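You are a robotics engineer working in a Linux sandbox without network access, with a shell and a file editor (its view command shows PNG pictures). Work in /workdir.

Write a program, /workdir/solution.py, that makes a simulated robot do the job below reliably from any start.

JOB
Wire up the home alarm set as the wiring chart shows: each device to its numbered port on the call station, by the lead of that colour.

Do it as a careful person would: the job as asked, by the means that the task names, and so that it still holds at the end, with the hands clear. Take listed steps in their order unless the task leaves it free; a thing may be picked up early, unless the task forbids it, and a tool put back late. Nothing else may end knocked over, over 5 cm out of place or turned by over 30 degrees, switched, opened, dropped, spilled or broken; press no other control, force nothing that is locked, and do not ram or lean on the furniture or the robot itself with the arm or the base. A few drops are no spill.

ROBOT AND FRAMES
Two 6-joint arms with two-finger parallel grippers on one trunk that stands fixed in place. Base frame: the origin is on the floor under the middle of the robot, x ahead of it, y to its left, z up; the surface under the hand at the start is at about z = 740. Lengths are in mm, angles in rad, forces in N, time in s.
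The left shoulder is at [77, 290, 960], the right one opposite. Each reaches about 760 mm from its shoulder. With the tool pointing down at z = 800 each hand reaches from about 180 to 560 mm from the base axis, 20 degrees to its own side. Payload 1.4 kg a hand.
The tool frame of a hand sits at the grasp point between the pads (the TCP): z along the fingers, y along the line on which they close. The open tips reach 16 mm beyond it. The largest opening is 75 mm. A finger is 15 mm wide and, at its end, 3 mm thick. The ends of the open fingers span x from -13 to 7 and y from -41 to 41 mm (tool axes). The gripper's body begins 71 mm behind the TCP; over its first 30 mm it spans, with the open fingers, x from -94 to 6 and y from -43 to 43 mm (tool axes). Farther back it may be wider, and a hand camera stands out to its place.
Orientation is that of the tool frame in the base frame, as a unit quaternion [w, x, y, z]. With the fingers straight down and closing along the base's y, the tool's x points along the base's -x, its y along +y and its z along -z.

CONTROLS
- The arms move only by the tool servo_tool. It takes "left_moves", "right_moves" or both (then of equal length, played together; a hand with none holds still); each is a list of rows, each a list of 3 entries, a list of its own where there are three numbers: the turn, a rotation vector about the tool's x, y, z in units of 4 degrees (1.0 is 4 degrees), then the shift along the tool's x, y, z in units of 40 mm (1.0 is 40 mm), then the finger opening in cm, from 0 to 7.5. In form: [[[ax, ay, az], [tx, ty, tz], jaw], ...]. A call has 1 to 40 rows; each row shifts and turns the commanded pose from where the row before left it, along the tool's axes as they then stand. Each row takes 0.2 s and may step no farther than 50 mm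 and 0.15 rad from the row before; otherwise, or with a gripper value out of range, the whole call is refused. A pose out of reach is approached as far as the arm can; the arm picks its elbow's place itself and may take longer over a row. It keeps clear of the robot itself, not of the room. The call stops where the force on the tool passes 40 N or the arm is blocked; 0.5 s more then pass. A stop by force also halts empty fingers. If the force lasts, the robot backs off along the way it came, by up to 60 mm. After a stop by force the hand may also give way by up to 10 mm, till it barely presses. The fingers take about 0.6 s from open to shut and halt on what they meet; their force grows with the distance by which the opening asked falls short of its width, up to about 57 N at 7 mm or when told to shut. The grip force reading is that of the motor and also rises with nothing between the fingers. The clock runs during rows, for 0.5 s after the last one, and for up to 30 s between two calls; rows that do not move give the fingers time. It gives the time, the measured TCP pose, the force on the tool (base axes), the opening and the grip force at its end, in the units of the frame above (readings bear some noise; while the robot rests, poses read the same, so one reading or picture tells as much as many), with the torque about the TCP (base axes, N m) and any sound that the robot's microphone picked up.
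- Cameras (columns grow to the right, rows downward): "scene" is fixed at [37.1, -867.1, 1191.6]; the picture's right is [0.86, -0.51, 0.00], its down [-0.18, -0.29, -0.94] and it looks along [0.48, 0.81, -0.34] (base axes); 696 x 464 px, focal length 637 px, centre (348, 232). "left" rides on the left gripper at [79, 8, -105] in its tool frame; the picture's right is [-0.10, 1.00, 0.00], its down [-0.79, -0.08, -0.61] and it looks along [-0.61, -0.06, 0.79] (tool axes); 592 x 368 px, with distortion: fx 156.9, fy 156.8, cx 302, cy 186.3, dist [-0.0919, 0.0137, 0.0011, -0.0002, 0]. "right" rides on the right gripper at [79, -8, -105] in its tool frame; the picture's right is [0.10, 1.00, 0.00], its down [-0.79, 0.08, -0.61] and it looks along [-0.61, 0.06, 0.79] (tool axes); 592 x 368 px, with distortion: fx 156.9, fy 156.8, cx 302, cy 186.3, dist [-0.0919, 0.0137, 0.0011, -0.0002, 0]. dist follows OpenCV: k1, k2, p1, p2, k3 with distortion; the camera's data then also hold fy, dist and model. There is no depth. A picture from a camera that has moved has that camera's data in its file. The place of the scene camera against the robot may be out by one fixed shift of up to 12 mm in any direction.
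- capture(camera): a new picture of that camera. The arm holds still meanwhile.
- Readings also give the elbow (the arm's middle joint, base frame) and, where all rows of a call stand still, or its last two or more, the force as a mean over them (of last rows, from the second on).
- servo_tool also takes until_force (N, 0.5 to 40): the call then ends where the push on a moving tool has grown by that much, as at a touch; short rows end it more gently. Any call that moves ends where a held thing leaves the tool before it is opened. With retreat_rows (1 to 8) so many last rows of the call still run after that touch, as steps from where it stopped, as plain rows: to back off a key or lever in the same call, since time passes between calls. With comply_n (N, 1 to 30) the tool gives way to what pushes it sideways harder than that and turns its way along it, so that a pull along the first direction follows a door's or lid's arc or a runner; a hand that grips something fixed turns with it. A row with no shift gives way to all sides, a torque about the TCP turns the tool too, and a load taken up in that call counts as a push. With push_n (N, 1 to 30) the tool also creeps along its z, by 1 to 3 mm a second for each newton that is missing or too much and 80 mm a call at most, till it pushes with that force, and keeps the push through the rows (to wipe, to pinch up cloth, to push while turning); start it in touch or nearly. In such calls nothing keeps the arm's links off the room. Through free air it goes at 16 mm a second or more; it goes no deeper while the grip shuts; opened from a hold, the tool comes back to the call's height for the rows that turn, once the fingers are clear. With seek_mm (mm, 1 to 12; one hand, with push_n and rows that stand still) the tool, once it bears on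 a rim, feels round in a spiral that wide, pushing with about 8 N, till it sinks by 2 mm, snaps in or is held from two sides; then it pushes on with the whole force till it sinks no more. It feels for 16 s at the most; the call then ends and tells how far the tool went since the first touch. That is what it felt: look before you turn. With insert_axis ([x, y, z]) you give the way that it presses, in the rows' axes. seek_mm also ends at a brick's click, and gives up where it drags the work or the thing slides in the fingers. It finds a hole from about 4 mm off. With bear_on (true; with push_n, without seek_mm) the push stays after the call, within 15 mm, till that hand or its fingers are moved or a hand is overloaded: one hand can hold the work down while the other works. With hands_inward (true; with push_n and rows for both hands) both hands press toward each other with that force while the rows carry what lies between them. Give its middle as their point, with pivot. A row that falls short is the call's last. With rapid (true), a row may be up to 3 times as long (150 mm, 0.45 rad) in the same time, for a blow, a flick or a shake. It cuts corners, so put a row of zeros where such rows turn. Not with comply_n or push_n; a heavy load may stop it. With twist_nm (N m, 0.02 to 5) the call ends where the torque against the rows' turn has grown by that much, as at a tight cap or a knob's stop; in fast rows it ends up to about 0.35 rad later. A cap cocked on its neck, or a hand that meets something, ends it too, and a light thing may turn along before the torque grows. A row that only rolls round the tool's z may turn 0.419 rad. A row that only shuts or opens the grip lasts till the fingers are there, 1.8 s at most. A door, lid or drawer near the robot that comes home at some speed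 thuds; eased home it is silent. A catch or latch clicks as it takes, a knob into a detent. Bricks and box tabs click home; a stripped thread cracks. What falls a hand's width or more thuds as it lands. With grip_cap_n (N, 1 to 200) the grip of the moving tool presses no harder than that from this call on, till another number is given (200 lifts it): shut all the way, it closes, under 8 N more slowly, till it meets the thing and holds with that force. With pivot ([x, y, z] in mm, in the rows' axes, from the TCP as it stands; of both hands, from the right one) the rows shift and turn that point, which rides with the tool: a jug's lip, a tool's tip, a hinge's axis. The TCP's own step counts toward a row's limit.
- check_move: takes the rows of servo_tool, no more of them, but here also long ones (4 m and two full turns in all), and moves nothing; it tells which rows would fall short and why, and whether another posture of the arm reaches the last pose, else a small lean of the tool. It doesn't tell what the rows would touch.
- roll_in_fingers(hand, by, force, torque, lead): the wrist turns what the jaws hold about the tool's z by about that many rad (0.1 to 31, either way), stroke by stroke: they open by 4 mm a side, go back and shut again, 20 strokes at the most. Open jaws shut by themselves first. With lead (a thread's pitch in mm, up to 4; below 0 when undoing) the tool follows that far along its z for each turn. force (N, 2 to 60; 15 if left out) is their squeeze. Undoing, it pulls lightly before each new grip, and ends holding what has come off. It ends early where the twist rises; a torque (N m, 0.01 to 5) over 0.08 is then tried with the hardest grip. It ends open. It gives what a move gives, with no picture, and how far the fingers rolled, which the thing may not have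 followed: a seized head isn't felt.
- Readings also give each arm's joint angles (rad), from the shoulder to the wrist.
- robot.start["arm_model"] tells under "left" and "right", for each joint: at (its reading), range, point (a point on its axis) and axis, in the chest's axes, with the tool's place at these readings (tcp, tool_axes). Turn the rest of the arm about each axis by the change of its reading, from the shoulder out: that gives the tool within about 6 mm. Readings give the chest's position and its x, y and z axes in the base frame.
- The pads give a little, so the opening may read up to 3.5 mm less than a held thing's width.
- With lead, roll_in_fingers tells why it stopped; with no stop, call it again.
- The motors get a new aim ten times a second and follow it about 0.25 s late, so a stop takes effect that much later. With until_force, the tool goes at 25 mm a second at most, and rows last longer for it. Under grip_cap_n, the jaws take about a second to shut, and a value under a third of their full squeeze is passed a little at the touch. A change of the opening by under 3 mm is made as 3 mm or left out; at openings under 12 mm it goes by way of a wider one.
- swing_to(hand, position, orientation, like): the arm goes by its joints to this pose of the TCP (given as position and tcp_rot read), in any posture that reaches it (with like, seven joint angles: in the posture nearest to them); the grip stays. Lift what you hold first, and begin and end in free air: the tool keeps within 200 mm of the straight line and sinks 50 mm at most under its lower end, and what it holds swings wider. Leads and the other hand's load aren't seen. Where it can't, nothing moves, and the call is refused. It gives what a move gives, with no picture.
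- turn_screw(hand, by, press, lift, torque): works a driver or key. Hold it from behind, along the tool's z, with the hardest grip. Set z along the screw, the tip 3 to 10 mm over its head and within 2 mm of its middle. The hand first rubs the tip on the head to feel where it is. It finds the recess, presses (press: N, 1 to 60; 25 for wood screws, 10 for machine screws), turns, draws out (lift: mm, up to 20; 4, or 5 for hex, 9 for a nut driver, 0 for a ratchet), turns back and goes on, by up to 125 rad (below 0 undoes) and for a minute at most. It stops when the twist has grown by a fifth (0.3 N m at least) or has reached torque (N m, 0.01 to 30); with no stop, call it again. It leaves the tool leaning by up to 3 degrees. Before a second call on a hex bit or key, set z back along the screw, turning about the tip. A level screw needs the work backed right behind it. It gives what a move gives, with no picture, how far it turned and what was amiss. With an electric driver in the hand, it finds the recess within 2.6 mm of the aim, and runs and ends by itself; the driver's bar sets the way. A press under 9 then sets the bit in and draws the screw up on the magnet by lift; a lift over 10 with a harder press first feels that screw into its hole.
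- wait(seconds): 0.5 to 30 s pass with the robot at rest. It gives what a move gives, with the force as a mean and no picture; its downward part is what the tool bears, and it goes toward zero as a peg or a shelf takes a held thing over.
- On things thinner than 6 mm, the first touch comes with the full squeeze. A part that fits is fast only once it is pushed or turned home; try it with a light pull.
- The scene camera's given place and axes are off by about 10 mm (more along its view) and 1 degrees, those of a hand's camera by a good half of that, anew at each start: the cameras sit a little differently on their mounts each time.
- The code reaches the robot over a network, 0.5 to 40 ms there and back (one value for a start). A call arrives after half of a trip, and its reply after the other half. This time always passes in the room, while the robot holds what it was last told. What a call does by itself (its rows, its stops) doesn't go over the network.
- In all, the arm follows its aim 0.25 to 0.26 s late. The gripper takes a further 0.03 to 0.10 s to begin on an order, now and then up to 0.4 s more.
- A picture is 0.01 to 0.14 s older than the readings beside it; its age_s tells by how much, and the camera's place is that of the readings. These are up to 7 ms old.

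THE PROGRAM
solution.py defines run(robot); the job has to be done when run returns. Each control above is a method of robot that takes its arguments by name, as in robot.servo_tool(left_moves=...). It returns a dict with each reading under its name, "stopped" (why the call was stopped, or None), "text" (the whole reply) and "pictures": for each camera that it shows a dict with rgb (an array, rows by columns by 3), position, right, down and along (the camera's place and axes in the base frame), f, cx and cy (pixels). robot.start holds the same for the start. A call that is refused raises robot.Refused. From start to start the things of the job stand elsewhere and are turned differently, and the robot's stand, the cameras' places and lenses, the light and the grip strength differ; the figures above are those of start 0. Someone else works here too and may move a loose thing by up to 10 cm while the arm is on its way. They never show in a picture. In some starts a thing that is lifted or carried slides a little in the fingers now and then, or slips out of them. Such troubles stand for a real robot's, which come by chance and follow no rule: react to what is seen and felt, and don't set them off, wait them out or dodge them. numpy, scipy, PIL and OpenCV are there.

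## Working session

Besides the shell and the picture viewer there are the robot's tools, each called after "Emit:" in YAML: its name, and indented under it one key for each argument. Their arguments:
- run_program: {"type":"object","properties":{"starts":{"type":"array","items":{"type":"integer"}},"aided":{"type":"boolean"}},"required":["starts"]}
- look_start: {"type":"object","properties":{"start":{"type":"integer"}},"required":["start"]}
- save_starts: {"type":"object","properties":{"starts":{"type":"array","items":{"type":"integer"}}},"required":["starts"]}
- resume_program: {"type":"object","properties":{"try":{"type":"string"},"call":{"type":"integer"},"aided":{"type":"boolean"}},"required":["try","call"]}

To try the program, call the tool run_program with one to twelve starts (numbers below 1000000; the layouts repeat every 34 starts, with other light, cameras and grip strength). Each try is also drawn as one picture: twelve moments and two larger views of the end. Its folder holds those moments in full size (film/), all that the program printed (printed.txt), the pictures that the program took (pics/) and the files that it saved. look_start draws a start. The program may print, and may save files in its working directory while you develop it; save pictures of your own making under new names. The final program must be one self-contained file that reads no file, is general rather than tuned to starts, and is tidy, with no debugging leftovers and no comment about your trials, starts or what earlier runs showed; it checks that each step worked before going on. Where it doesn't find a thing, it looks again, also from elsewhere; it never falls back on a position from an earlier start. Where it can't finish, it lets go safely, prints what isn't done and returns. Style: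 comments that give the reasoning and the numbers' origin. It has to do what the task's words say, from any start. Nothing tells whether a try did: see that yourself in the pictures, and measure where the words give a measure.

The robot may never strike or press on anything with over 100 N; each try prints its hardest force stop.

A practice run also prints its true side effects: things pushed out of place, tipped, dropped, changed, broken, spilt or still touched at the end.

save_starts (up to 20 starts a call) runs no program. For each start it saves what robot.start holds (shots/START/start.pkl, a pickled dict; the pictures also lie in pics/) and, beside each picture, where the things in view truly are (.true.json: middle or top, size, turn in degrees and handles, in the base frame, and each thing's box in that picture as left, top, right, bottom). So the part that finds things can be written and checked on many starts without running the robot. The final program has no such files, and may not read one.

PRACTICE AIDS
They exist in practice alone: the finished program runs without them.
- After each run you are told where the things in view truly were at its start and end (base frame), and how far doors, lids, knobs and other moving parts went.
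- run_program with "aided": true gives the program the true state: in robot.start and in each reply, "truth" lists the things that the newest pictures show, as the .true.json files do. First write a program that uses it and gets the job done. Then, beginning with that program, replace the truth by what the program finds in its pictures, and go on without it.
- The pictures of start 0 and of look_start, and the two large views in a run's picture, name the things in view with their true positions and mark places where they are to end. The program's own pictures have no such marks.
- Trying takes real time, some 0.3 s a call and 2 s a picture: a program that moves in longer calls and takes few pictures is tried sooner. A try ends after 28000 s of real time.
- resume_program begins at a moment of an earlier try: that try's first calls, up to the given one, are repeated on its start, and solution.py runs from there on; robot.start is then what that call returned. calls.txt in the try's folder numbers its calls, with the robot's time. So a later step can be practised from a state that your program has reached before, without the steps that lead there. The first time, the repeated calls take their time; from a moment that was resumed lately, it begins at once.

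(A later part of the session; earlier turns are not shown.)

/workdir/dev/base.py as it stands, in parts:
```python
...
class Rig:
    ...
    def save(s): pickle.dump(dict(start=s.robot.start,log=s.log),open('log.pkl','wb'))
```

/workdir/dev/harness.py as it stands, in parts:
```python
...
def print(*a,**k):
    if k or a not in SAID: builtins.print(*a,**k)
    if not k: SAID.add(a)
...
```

Emit:
run_program:
  starts: [10223,10224,10225,10226,10227,10228,10229,10230,10231,10232,10233]
  aided: false

```text
start 10223: the program ran to its end; ended at 464 s after 317 calls; force stops 0; side effects: none; picture: runs/046_start10223/film.png
truly, at the start (base frame, mm): green lead middle [590.0, 435.0, 743.0]; green plug middle [697.0, 451.0, 746.0], turned -94.0 degrees; green plug middle [693.0, 399.0, 746.0], turned -94.0 degrees; red lead middle [447.0, 396.0, 743.0]; red plug middle [556.0, 402.0, 746.0], turned -101.0 degrees; red plug middle [546.0, 351.0, 746.0], turned -101.0 degrees; yellow lead middle [344.0, -179.0, 742.0]; yellow plug middle [451.0, -159.0, 746.0], turned -93.0 degrees; yellow plug middle [449.0, -211.0, 746.0], turned -93.0 degrees; blue lead middle [617.0, -362.0, 743.0]; blue plug middle [683.0, -276.0, 746.0], turned -52.0 degrees; blue plug middle [715.0, -316.0, 746.0], turned -52.0 degrees; medicine cup middle [420.0, -490.0, 760.0], turned -90.0 degrees; air filter middle [445.0, -590.0, 754.0], turned -90.0 degrees; mist baffle middle [525.0, -480.0, 754.0], turned -90.0 degrees
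truly, at the end (base frame, mm): green lead middle [437.0, 180.0, 766.0]; green plug middle [513.0, 72.0, 774.0], turned -90.0 degrees; green plug middle [513.0, 288.0, 774.0], turned -89.0 degrees; red lead middle [417.0, 157.0, 759.0]; red plug middle [513.0, 116.0, 774.0], turned -90.0 degrees; red plug middle [513.0, 200.0, 774.0], turned -90.0 degrees; yellow lead middle [416.0, -52.0, 759.0]; yellow plug middle [513.0, -88.0, 774.0], turned -90.0 degrees; yellow plug middle [513.0, -16.0, 774.0], turned -89.0 degrees; blue lead middle [435.0, -74.0, 766.0]; blue plug middle [513.0, -175.0, 774.0], turned -90.0 degrees; blue plug middle [513.0, 28.0, 774.0], turned -89.0 degrees; medicine cup middle [420.0, -490.0, 760.0], turned -90.0 degrees; mist baffle middle [525.0, -480.0, 754.0], turned -90.0 degrees; air filter middle [445.0, -590.0, 754.0], turned -90.0 degrees
All eight plugs are home.

start 10224: the program ran to its end; ended at 449 s after 299 calls; force stops 0; side effects: none; picture: runs/046_start10224/film.png
truly, at the start (base frame, mm): green lead middle [630.0, 444.0, 743.0]; green plug middle [737.0, 468.0, 746.0], turned -91.0 degrees; green plug middle [736.0, 416.0, 746.0], turned -91.0 degrees; red lead middle [388.0, 370.0, 743.0]; red plug middle [485.0, 419.0, 746.0], turned -77.0 degrees; red plug middle [497.0, 368.0, 746.0], turned -77.0 degrees; yellow lead middle [363.0, -258.0, 743.0]; yellow plug middle [472.0, -249.0, 746.0], turned -99.0 degrees; yellow plug middle [464.0, -300.0, 746.0], turned -99.0 degrees; blue lead middle [598.0, -287.0, 743.0]; blue plug middle [705.0, -306.0, 746.0], turned -114.0 degrees; blue plug middle [684.0, -353.0, 746.0], turned -114.0 degrees; medicine cup middle [420.0, -490.0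, 760.0], turned -90.0 degrees; air filter middle [445.0, -590.0, 754.0], turned -90.0 degrees; mist baffle middle [525.0, -480.0, 754.0], turned -90.0 degrees
truly, at the end (base frame, mm): green lead middle [436.0, 180.0, 766.0]; green plug middle [513.0, 72.0, 774.0], turned -90.0 degrees; green plug middle [513.0, 288.0, 774.0], turned -90.0 degrees; red lead middle [417.0, 159.0, 758.0]; red plug middle [513.0, 116.0, 774.0], turned -90.0 degrees; red plug middle [513.0, 200.0, 774.0], turned -90.0 degrees; yellow lead middle [416.0, -52.0, 758.0]; yellow plug middle [513.0, -88.0, 774.0], turned -90.0 degrees; yellow plug middle [513.0, -16.0, 774.0], turned -89.0 degrees; blue lead middle [435.0, -73.0, 765.0]; blue plug middle [513.0, -175.0, 774.0], turned -90.0 degrees; blue plug middle [513.0, 28.0, 774.0], turned -89.0 degrees; medicine cup middle [420.0, -490.0, 760.0], turned -90.0 degrees; mist baffle middle [525.0, -480.0, 754.0], turned -90.0 degrees; air filter middle [445.0, -590.0, 754.0], turned -90.0 degrees
All eight plugs are home.

start 10225: the program ran to its end; ended at 446 s after 308 calls; force stops 0; side effects: none; picture: runs/046_start10225/film.png
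truly, at the start (base frame, mm): green lead middle [530.0, 356.0, 743.0]; green plug middle [608.0, 432.0, 746.0], turned -60.0 degrees; green plug middle [634.0, 387.0, 746.0], turned -60.0 degrees; red lead middle [315.0, 265.0, 743.0]; red plug middle [422.0, 281.0, 746.0], turned -95.0 degrees; red plug middle [418.0, 230.0, 746.0], turned -95.0 degrees; yellow lead middle [326.0, -223.0, 743.0]; yellow plug middle [433.0, -204.0, 746.0], turned -94.0 degrees; yellow plug middle [430.0, -256.0, 746.0], turned -94.0 degrees; blue lead middle [541.0, -414.0, 743.0]; blue plug middle [644.0, -379.0, 746.0], turned -85.0 degrees; blue plug middle [648.0, -430.0, 746.0], turned -85.0 degrees; medicine cup middle [370.0, -540.0, 760.0], turned -90.0 degrees; air filter middle [395.0, -640.0, 754.0], turned -90.0 degrees; mist baffle middle [475.0, -530.0, 754.0], turned -90.0 degrees; chestnut bar middle [495.0, 680.0, 748.0], turned -2.0 degrees
truly, at the end (base frame, mm): green lead middle [387.0, 130.0, 766.0]; green plug middle [463.0, 22.0, 774.0], turned -90.0 degrees; green plug middle [463.0, 238.0, 774.0], turned -90.0 degrees; red lead middle [367.0, 109.0, 759.0]; red plug middle [463.0, 66.0, 774.0], turned -90.0 degrees; red plug middle [463.0, 150.0, 774.0], turned -90.0 degrees; yellow lead middle [366.0, -102.0, 759.0]; yellow plug middle [463.0, -138.0, 774.0], turned -90.0 degrees; yellow plug middle [463.0, -66.0, 774.0], turned -90.0 degrees; blue lead middle [385.0, -123.0, 766.0]; blue plug middle [463.0, -225.0, 774.0], turned -90.0 degrees; blue plug middle [463.0, -22.0, 774.0], turned -89.0 degrees; medicine cup middle [370.0, -540.0, 760.0], turned -90.0 degrees; mist baffle middle [475.0, -530.0, 754.0], turned -90.0 degrees; air filter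 middle [395.0, -640.0, 754.0], turned -90.0 degrees; chestnut bar middle [495.0, 680.0, 748.0], turned -2.0 degrees
All eight plugs are home.

start 10226: the program ran to its end; ended at 463 s after 306 calls; force stops 0; side effects: none; picture: runs/046_start10226/film.png
truly, at the start (base frame, mm): green lead middle [649.0, 316.0, 743.0]; green plug middle [748.0, 278.0, 746.0], turned -119.0 degrees; green plug middle [722.0, 232.0, 746.0], turned -119.0 degrees; red lead middle [484.0, 276.0, 743.0]; red plug middle [586.0, 315.0, 746.0], turned -83.0 degrees; yellow lead middle [279.0, -362.0, 741.0]; yellow plug middle [387.0, -374.0, 746.0], turned -110.0 degrees; yellow plug middle [369.0, -423.0, 746.0], turned -110.0 degrees; blue lead middle [396.0, -439.0, 743.0]; blue plug middle [497.0, -392.0, 746.0], turned -101.0 degrees; blue plug middle [487.0, -443.0, 746.0], turned -101.0 degrees; chestnut bar middle [495.0, 630.0, 748.0], turned -2.0 degrees
truly, at the end (base frame, mm): green lead middle [387.0, 80.0, 767.0]; green plug middle [463.0, -28.0, 774.0], turned -90.0 degrees; green plug middle [463.0, 188.0, 774.0], turned -90.0 degrees; red lead middle [368.0, 56.0, 760.0]; red plug middle [463.0, 16.0, 774.0], turned -90.0 degrees; red plug middle [463.0, 100.0, 774.0], turned -90.0 degrees; yellow lead middle [366.0, -149.0, 759.0]; yellow plug middle [463.0, -188.0, 774.0], turned -90.0 degrees; yellow plug middle [463.0, -116.0, 774.0], turned -90.0 degrees; blue lead middle [391.0, -170.0, 763.0]; blue plug middle [463.0, -275.0, 774.0], turned -91.0 degrees; blue plug middle [463.0, -72.0, 774.0], turned -89.0 degrees; medicine cup middle [370.0, -590.0, 760.0], turned -90.0 degrees; mist baffle middle [475.0, -580.0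, 754.0], turned -90.0 degrees; air filter middle [395.0, -690.0, 754.0], turned -90.0 degrees; chestnut bar middle [495.0, 630.0, 748.0], turned -2.0 degrees
truly, parts that move: red mailer right inner wall turns from 90 (shut) to 0 (open) degrees: 0 at the start, 0 to 0 on the way, 0 at the end
All eight plugs are home.

start 10227: the program ran to its end; ended at 495 s after 324 calls; force stops 0; side effects: none; picture: runs/046_start10227/film.png
truly, at the start (base frame, mm): green lead middle [500.0, 367.0, 743.0]; green plug middle [585.0, 435.0, 746.0], turned -65.0 degrees; green plug middle [607.0, 388.0, 746.0], turned -65.0 degrees; red lead middle [296.0, 396.0, 742.0]; red plug middle [404.0, 379.0, 746.0], turned -113.0 degrees; red plug middle [383.0, 331.0, 746.0], turned -113.0 degrees; yellow lead middle [358.0, -217.0, 743.0]; yellow plug middle [465.0, -235.0, 746.0], turned -113.0 degrees; yellow plug middle [445.0, -283.0, 746.0], turned -113.0 degrees; blue lead middle [570.0, -380.0, 743.0]; blue plug middle [660.0, -318.0, 746.0], turned -70.0 degrees; blue plug middle [678.0, -367.0, 746.0], turned -70.0 degrees; wiring chart middle [705.0, 124.0, 873.0], turned -90.0 degrees
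truly, at the end (base frame, mm): green lead middle [386.0, 180.0, 766.0]; green plug middle [463.0, 72.0, 774.0], turned -90.0 degrees; green plug middle [463.0, 288.0, 774.0], turned -90.0 degrees; red lead middle [367.0, 158.0, 759.0]; red plug middle [463.0, 116.0, 774.0], turned -90.0 degrees; red plug middle [463.0, 200.0, 774.0], turned -90.0 degrees; yellow lead middle [384.0, -15.0, 757.0]; yellow plug middle [463.0, -16.0, 774.0], turned -90.0 degrees; yellow plug middle [463.0, -88.0, 774.0], turned -91.0 degrees; blue lead middle [387.0, -73.0, 766.0]; blue plug middle [463.0, -175.0, 774.0], turned -90.0 degrees; blue plug middle [463.0, 28.0, 774.0], turned -90.0 degrees; medicine cup middle [370.0, -490.0, 760.0], turned -90.0 degrees; mist baffle middle [475.0, -480.0, 754.0], turned -90.0 degrees; air filter middle [395.0, -590.0, 754.0], turned -90.0 degrees
All eight plugs are home.

start 10228: the program ran to its end; ended at 456 s after 308 calls; force stops 0; side effects: none; picture: runs/046_start10228/film.png
truly, at the start (base frame, mm): green lead middle [569.0, 344.0, 743.0]; green plug middle [670.0, 384.0, 746.0], turned -82.0 degrees; green plug middle [678.0, 332.0, 746.0], turned -82.0 degrees; red lead middle [310.0, 269.0, 743.0]; red plug middle [410.0, 313.0, 746.0], turned -80.0 degrees; red plug middle [419.0, 262.0, 746.0], turned -80.0 degrees; yellow lead middle [357.0, -286.0, 743.0]; yellow plug middle [463.0, -311.0, 746.0], turned -117.0 degrees; yellow plug middle [440.0, -358.0, 746.0], turned -117.0 degrees; blue lead middle [592.0, -421.0, 743.0]; blue plug middle [691.0, -376.0, 746.0], turned -80.0 degrees; blue plug middle [700.0, -428.0, 746.0], turned -80.0 degrees
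truly, at the end (base frame, mm): green lead middle [386.0, 130.0, 766.0]; green plug middle [463.0, 22.0, 774.0], turned -91.0 degrees; green plug middle [463.0, 238.0, 774.0], turned -90.0 degrees; red lead middle [367.0, 107.0, 758.0]; red plug middle [463.0, 66.0, 774.0], turned -90.0 degrees; red plug middle [463.0, 150.0, 774.0], turned -90.0 degrees; yellow lead middle [366.0, -101.0, 759.0]; yellow plug middle [463.0, -138.0, 774.0], turned -90.0 degrees; yellow plug middle [463.0, -66.0, 774.0], turned -90.0 degrees; blue lead middle [385.0, -124.0, 766.0]; blue plug middle [463.0, -225.0, 774.0], turned -90.0 degrees; blue plug middle [463.0, -22.0, 774.0], turned -89.0 degrees; medicine cup middle [370.0, -540.0, 760.0], turned -90.0 degrees; mist baffle middle [475.0, -530.0, 754.0], turned -90.0 degrees; air filter middle [395.0, -640.0, 754.0], turned -90.0 degrees; chestnut bar middle [495.0, 680.0, 748.0], turned -2.0 degrees
All eight plugs are home.

start 10229: the program ran to its end; ended at 564 s after 357 calls; force stops 0; side effects: none; picture: runs/046_start10229/film.png
truly, at the start (base frame, mm): green lead middle [442.0, 403.0, 743.0]; green plug middle [537.0, 456.0, 746.0], turned -74.0 degrees; green plug middle [551.0, 406.0, 746.0], turned -74.0 degrees; red lead middle [313.0, 203.0, 743.0]; red plug middle [404.0, 264.0, 746.0], turned -70.0 degrees; red plug middle [421.0, 215.0, 746.0], turned -70.0 degrees; yellow lead middle [281.0, -208.0, 742.0]; yellow plug middle [387.0, -233.0, 746.0], turned -117.0 degrees; yellow plug middle [364.0, -279.0, 746.0], turned -117.0 degrees; blue lead middle [400.0, -342.0, 743.0]; blue plug middle [500.0, -385.0, 746.0], turned -129.0 degrees; blue plug middle [468.0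, -426.0, 746.0], turned -129.0 degrees; chestnut bar middle [495.0, 680.0, 748.0], turned -2.0 degrees
truly, at the end (base frame, mm): green lead middle [386.0, 130.0, 767.0]; green plug middle [463.0, 22.0, 774.0], turned -90.0 degrees; green plug middle [463.0, 238.0, 774.0], turned -89.0 degrees; red lead middle [367.0, 108.0, 759.0]; red plug middle [463.0, 66.0, 774.0], turned -90.0 degrees; red plug middle [463.0, 150.0, 774.0], turned -90.0 degrees; yellow lead middle [366.0, -101.0, 759.0]; yellow plug middle [463.0, -138.0, 774.0], turned -90.0 degrees; yellow plug middle [463.0, -66.0, 774.0], turned -90.0 degrees; blue lead middle [385.0, -124.0, 766.0]; blue plug middle [463.0, -225.0, 774.0], turned -90.0 degrees; blue plug middle [463.0, -22.0, 774.0], turned -89.0 degrees; medicine cup middle [370.0, -540.0, 760.0], turned -90.0 degrees; mist baffle middle [475.0, -530.0, 754.0], turned -90.0 degrees; air filter middle [395.0, -640.0, 754.0], turned -90.0 degrees; chestnut bar middle [495.0, 680.0, 748.0], turned -2.0 degrees
All eight plugs are home.

start 10230: the program ran to its end; ended at 502 s after 325 calls; force stops 1, the hardest at 40 N; side effects: none; picture: runs/046_start10230/film.png
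truly, at the start (base frame, mm): green lead middle [526.0, 327.0, 743.0]; green plug middle [631.0, 299.0, 746.0], turned -91.0 degrees; red lead middle [384.0, 319.0, 743.0]; red plug middle [483.0, 366.0, 746.0], turned -78.0 degrees; red plug middle [493.0, 315.0, 746.0], turned -78.0 degrees; yellow lead middle [292.0, -402.0, 742.0]; yellow plug middle [374.0, -331.0, 746.0], turned -63.0 degrees; yellow plug middle [397.0, -378.0, 746.0], turned -63.0 degrees; blue lead middle [455.0, -492.0, 743.0]; blue plug middle [541.0, -430.0, 746.0], turned -62.0 degrees; blue plug middle [565.0, -476.0, 746.0], turned -62.0 degrees; chestnut bar middle [495.0, 680.0, 748.0], turned -2.0 degrees
truly, at the end (base frame, mm): green lead middle [386.0, 130.0, 767.0]; green plug middle [463.0, 22.0, 774.0], turned -90.0 degrees; green plug middle [463.0, 238.0, 774.0], turned -90.0 degrees; red lead middle [370.0, 95.0, 768.0]; red plug middle [463.0, 150.0, 774.0], turned -90.0 degrees; red plug middle [463.0, 66.0, 774.0], turned 93.0 degrees; yellow lead middle [366.0, -101.0, 759.0]; yellow plug middle [463.0, -138.0, 774.0], turned -90.0 degrees; yellow plug middle [463.0, -66.0, 774.0], turned -90.0 degrees; blue lead middle [386.0, -123.0, 766.0]; blue plug middle [463.0, -225.0, 774.0], turned -90.0 degrees; blue plug middle [463.0, -22.0, 774.0], turned -90.0 degrees; medicine cup middle [370.0, -540.0, 760.0], turned -90.0 degrees; mist baffle middle [476.0, -533.0, 754.0], turned -90.0 degrees; air filter middle [395.0, -640.0, 754.0], turned -90.0 degrees; chestnut bar middle [495.0, 680.0, 748.0], turned -2.0 degrees
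All eight plugs are home.

start 10231: the program ran to its end; ended at 476 s after 324 calls; force stops 0; side effects: none; picture: runs/046_start10231/film.png
truly, at the start (base frame, mm): green lead middle [623.0, 410.0, 743.0]; green plug middle [732.0, 399.0, 746.0], turned -109.0 degrees; red lead middle [419.0, 331.0, 743.0]; red plug middle [527.0, 351.0, 746.0], turned -94.0 degrees; yellow lead middle [313.0, -265.0, 743.0]; yellow plug middle [413.0, -224.0, 746.0], turned -81.0 degrees; yellow plug middle [421.0, -275.0, 746.0], turned -81.0 degrees; blue lead middle [607.0, -343.0, 743.0]; blue plug middle [713.0, -318.0, 746.0], turned -91.0 degrees; blue plug middle [712.0, -370.0, 746.0], turned -91.0 degrees; medicine cup middle [370.0, -540.0, 760.0], turned -90.0 degrees; air filter middle [395.0, -640.0, 754.0], turned -90.0 degrees; mist baffle middle [475.0, -530.0, 754.0], turned -90.0 degrees; chestnut bar middle [495.0, 680.0, 748.0], turned -2.0 degrees
truly, at the end (base frame, mm): green lead middle [386.0, 130.0, 766.0]; green plug middle [463.0, 22.0, 774.0], turned -90.0 degrees; green plug middle [463.0, 238.0, 774.0], turned -90.0 degrees; red lead middle [367.0, 109.0, 759.0]; red plug middle [463.0, 66.0, 774.0], turned -90.0 degrees; red plug middle [463.0, 150.0, 774.0], turned -90.0 degrees; yellow lead middle [366.0, -101.0, 759.0]; yellow plug middle [463.0, -138.0, 774.0], turned -90.0 degrees; yellow plug middle [463.0, -66.0, 774.0], turned -90.0 degrees; blue lead middle [384.0, -124.0, 766.0]; blue plug middle [463.0, -225.0, 774.0], turned -91.0 degrees; blue plug middle [463.0, -22.0, 774.0], turned -90.0 degrees; medicine cup middle [370.0, -540.0, 760.0], turned -90.0 degrees; mist baffle middle [475.0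, -530.0, 754.0], turned -90.0 degrees; air filter middle [395.0, -640.0, 754.0], turned -90.0 degrees; chestnut bar middle [495.0, 680.0, 748.0], turned -2.0 degrees
All eight plugs are home.

start 10232: the program ran to its end; ended at 466 s after 314 calls; force stops 0; side effects: none; picture: runs/046_start10232/film.png
truly, at the start (base frame, mm): green lead middle [476.0, 390.0, 743.0]; green plug middle [583.0, 409.0, 746.0], turned -94.0 degrees; green plug middle [579.0, 357.0, 746.0], turned -94.0 degrees; red lead middle [263.0, 184.0, 740.0]; red plug middle [364.0, 227.0, 746.0], turned -81.0 degrees; red plug middle [372.0, 176.0, 746.0], turned -81.0 degrees; yellow lead middle [263.0, -236.0, 740.0]; yellow plug middle [372.0, -231.0, 746.0], turned -101.0 degrees; yellow plug middle [362.0, -282.0, 746.0], turned -101.0 degrees; blue lead middle [527.0, -408.0, 743.0]; blue plug middle [631.0, -439.0, 746.0], turned -121.0 degrees; blue plug middle [605.0, -484.0, 746.0], turned -121.0 degrees; medicine cup middle [370.0, -590.0, 760.0], turned -90.0 degrees; air filter middle [395.0, -690.0, 754.0], turned -90.0 degrees; mist baffle middle [475.0, -580.0, 754.0], turned -90.0 degrees
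truly, at the end (base frame, mm): green lead middle [387.0, 80.0, 767.0]; green plug middle [463.0, -28.0, 774.0], turned -90.0 degrees; green plug middle [463.0, 188.0, 774.0], turned -90.0 degrees; red lead middle [367.0, 56.0, 759.0]; red plug middle [463.0, 16.0, 774.0], turned -90.0 degrees; red plug middle [463.0, 100.0, 774.0], turned -90.0 degrees; yellow lead middle [367.0, -149.0, 759.0]; yellow plug middle [463.0, -188.0, 774.0], turned -90.0 degrees; yellow plug middle [463.0, -116.0, 774.0], turned -90.0 degrees; blue lead middle [388.0, -173.0, 765.0]; blue plug middle [463.0, -275.0, 774.0], turned -90.0 degrees; blue plug middle [463.0, -72.0, 774.0], turned -89.0 degrees; medicine cup middle [370.0, -590.0, 760.0], turned -90.0 degrees; mist baffle middle [475.0, -580.0, 754.0], turned -90.0 degrees; air filter middle [395.0, -690.0, 754.0], turned -90.0 degrees; chestnut bar middle [495.0, 630.0, 748.0], turned -2.0 degrees
All eight plugs are home.

start 10233: the program ran to its end; ended at 521 s after 369 calls; force stops 0; side effects: none; picture: runs/046_start10233/film.png
truly, at the start (base frame, mm): green lead middle [547.0, 427.0, 743.0]; green plug middle [650.0, 463.0, 746.0], turned -85.0 degrees; green plug middle [655.0, 411.0, 746.0], turned -85.0 degrees; red lead middle [321.0, 386.0, 743.0]; red plug middle [398.0, 464.0, 746.0], turned -59.0 degrees; red plug middle [425.0, 419.0, 746.0], turned -59.0 degrees; yellow lead middle [293.0, -256.0, 742.0]; yellow plug middle [393.0, -213.0, 746.0], turned -81.0 degrees; yellow plug middle [401.0, -265.0, 746.0], turned -81.0 degrees; blue lead middle [505.0, -338.0, 743.0]; blue plug middle [613.0, -353.0, 746.0], turned -85.0 degrees
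truly, at the end (base frame, mm): green lead middle [386.0, 230.0, 766.0]; green plug middle [463.0, 122.0, 774.0], turned -90.0 degrees; green plug middle [463.0, 338.0, 774.0], turned -90.0 degrees; red lead middle [368.0, 207.0, 758.0]; red plug middle [463.0, 166.0, 774.0], turned -90.0 degrees; red plug middle [463.0, 250.0, 774.0], turned -90.0 degrees; yellow lead middle [366.0, -1.0, 758.0]; yellow plug middle [463.0, -38.0, 774.0], turned -90.0 degrees; yellow plug middle [463.0, 34.0, 774.0], turned -90.0 degrees; blue lead middle [385.0, -23.0, 766.0]; blue plug middle [463.0, -125.0, 774.0], turned -90.0 degrees; blue plug middle [463.0, 78.0, 774.0], turned -90.0 degrees; medicine cup middle [370.0, -440.0, 760.0], turned -90.0 degrees; air filter middle [395.0, -540.0, 754.0], turned -90.0 degrees; mist baffle middle [475.0, -430.0, 754.0], turned -90.0 degrees
All eight plugs are home.
```

```bash
cd /workdir && ls runs/046_start10230/film && ls runs/046_start10230/pics | grep png | tail -14 | tr '\n' ' ' && python - <<'EOF'
from PIL import Image
import glob
P=sorted(glob.glob('/workdir/runs/046_start10230/pics/*left.png'))[-4:]
Q=sorted(glob.glob('/workdir/runs/046_start10230/pics/*right.png'))[-2:]
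ims=[Image.open(p).rotate(180).crop((176,90,416,250)).resize((660,440),Image.BICUBIC) for p in P+Q]
W=Image.new('RGB',(1320,1320))
for i,im in enumerate(ims): W.paste(im,((i%2)*660,(i//2)*440))
W.save('/workdir/view/end10230.png'); print(P+Q)
EOF
```

```text
00_0s.png
01_26s.png
02_51s.png
03_82s.png
04_109s.png
05_144s.png
06_171s.png
07_211s.png
08_265s.png
09_328s.png
10_415s.png
11_502s.png
328_right.png 331_right.png 333_right.png 335_right.png 337_right.png 347_right.png 350_left.png 352_left.png 354_left.png 356_left.png 359_right.png 362_right.png 364_right.png 366_right.png ['/workdir/runs/046_start10230/pics/350_left.png', '/workdir/runs/046_start10230/pics/352_left.png', '/workdir/runs/046_start10230/pics/354_left.png', '/workdir/runs/046_start10230/pics/356_left.png', '/workdir/runs/046_start10230/pics/364_right.png', '/workdir/runs/046_start10230/pics/366_right.png']
```

View /workdir/runs/046_start10230/film.png

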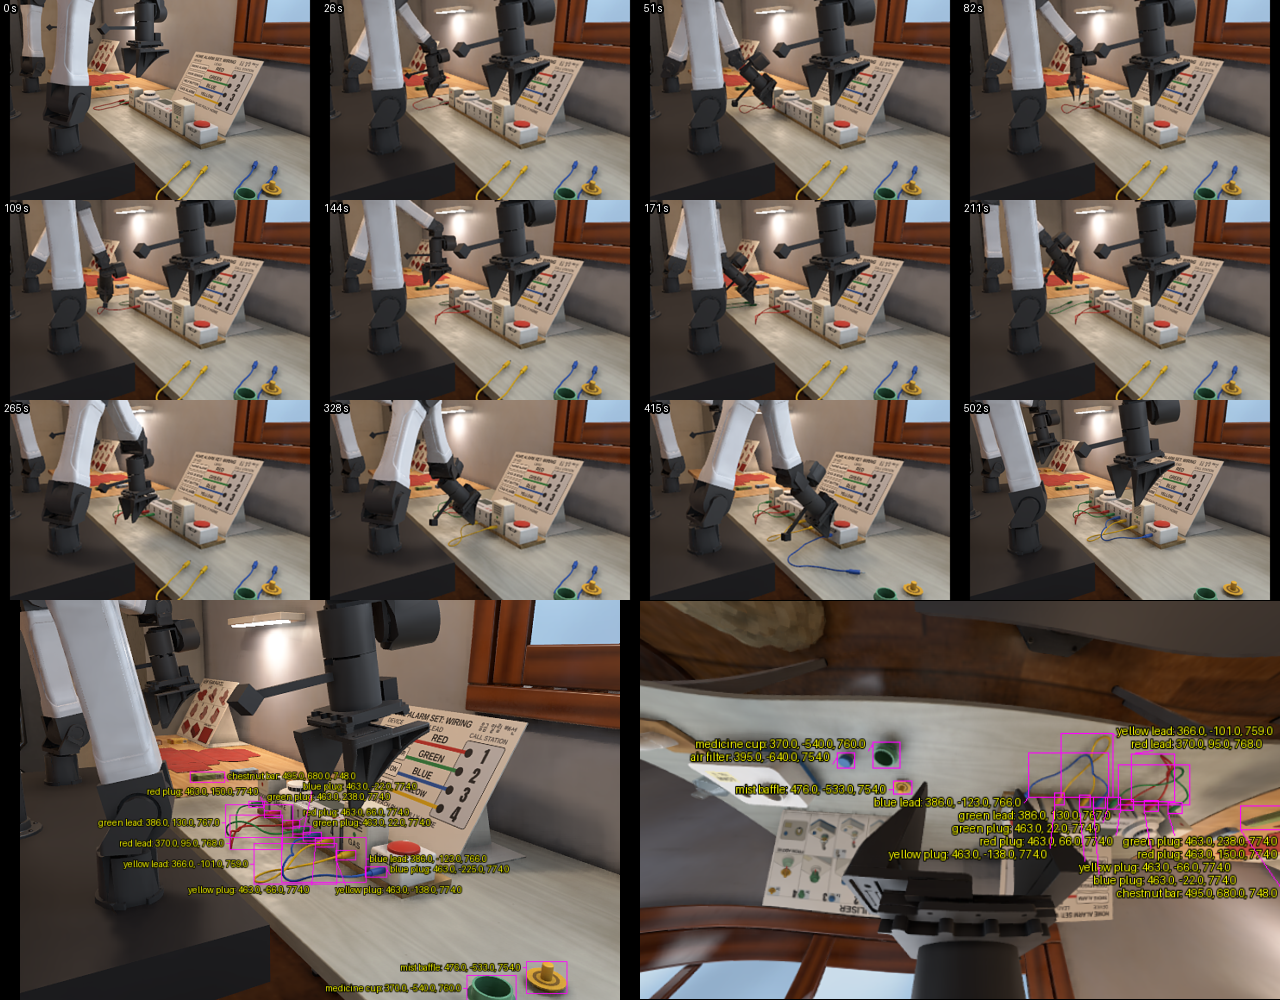

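View /workdir/view/end10230.png

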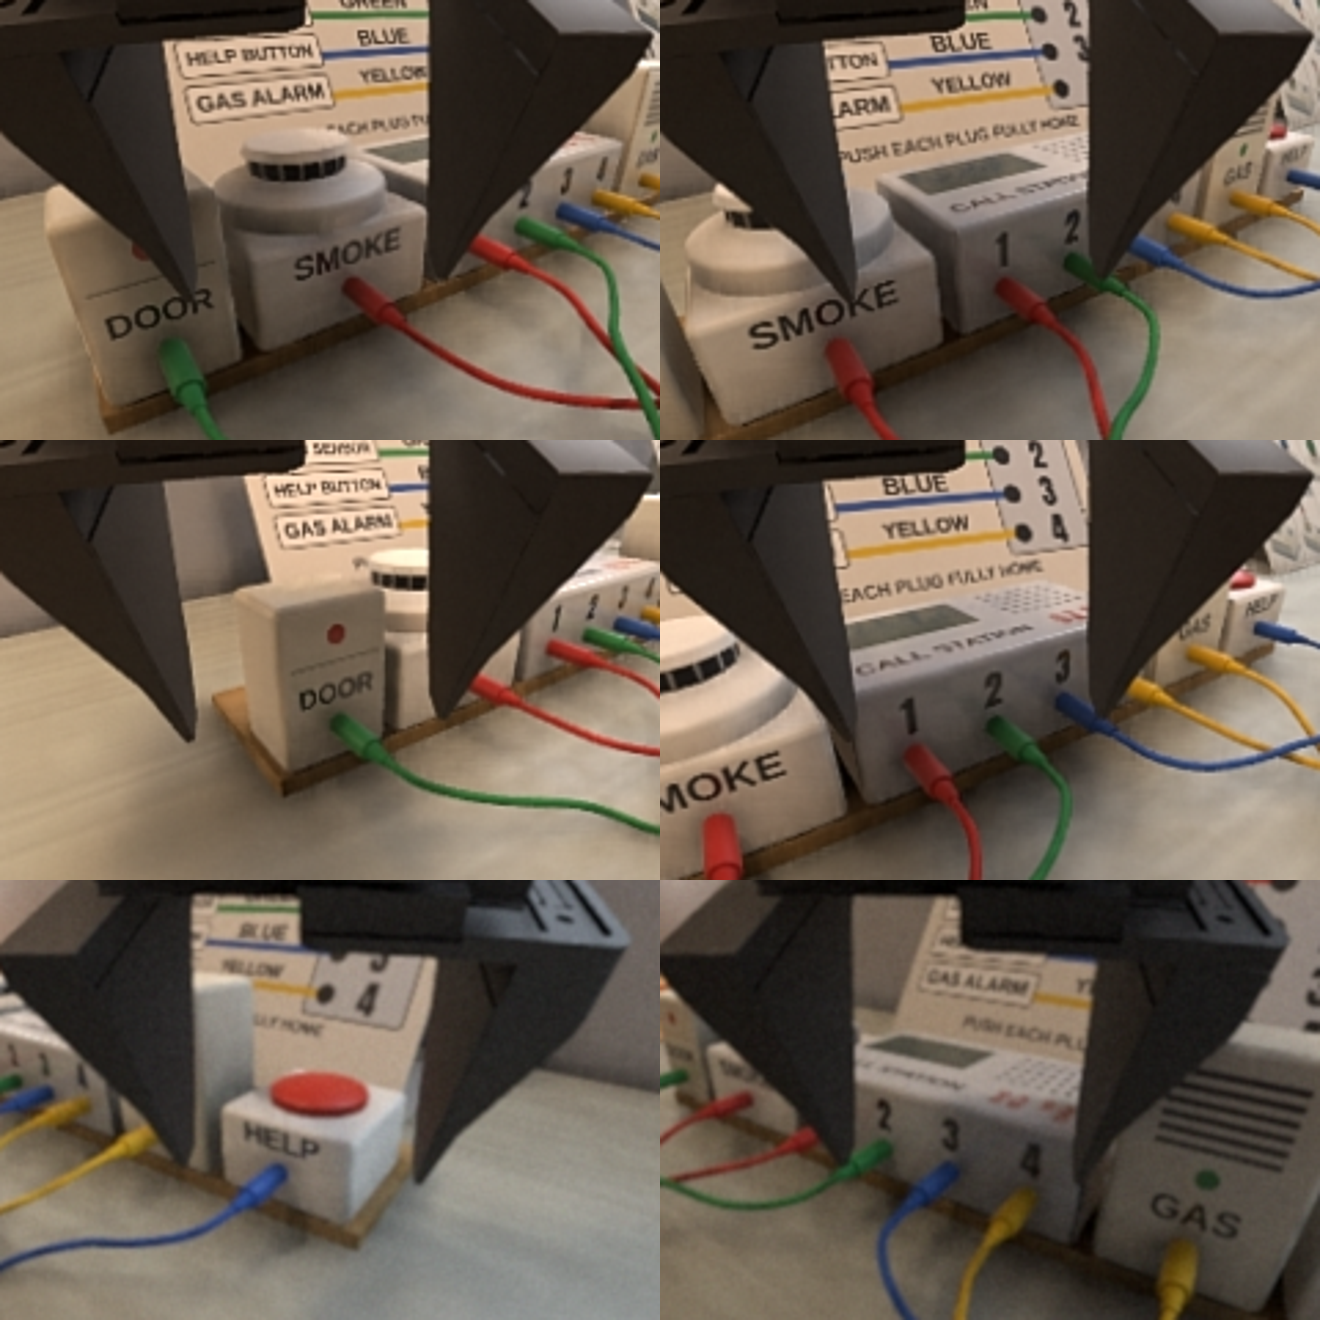

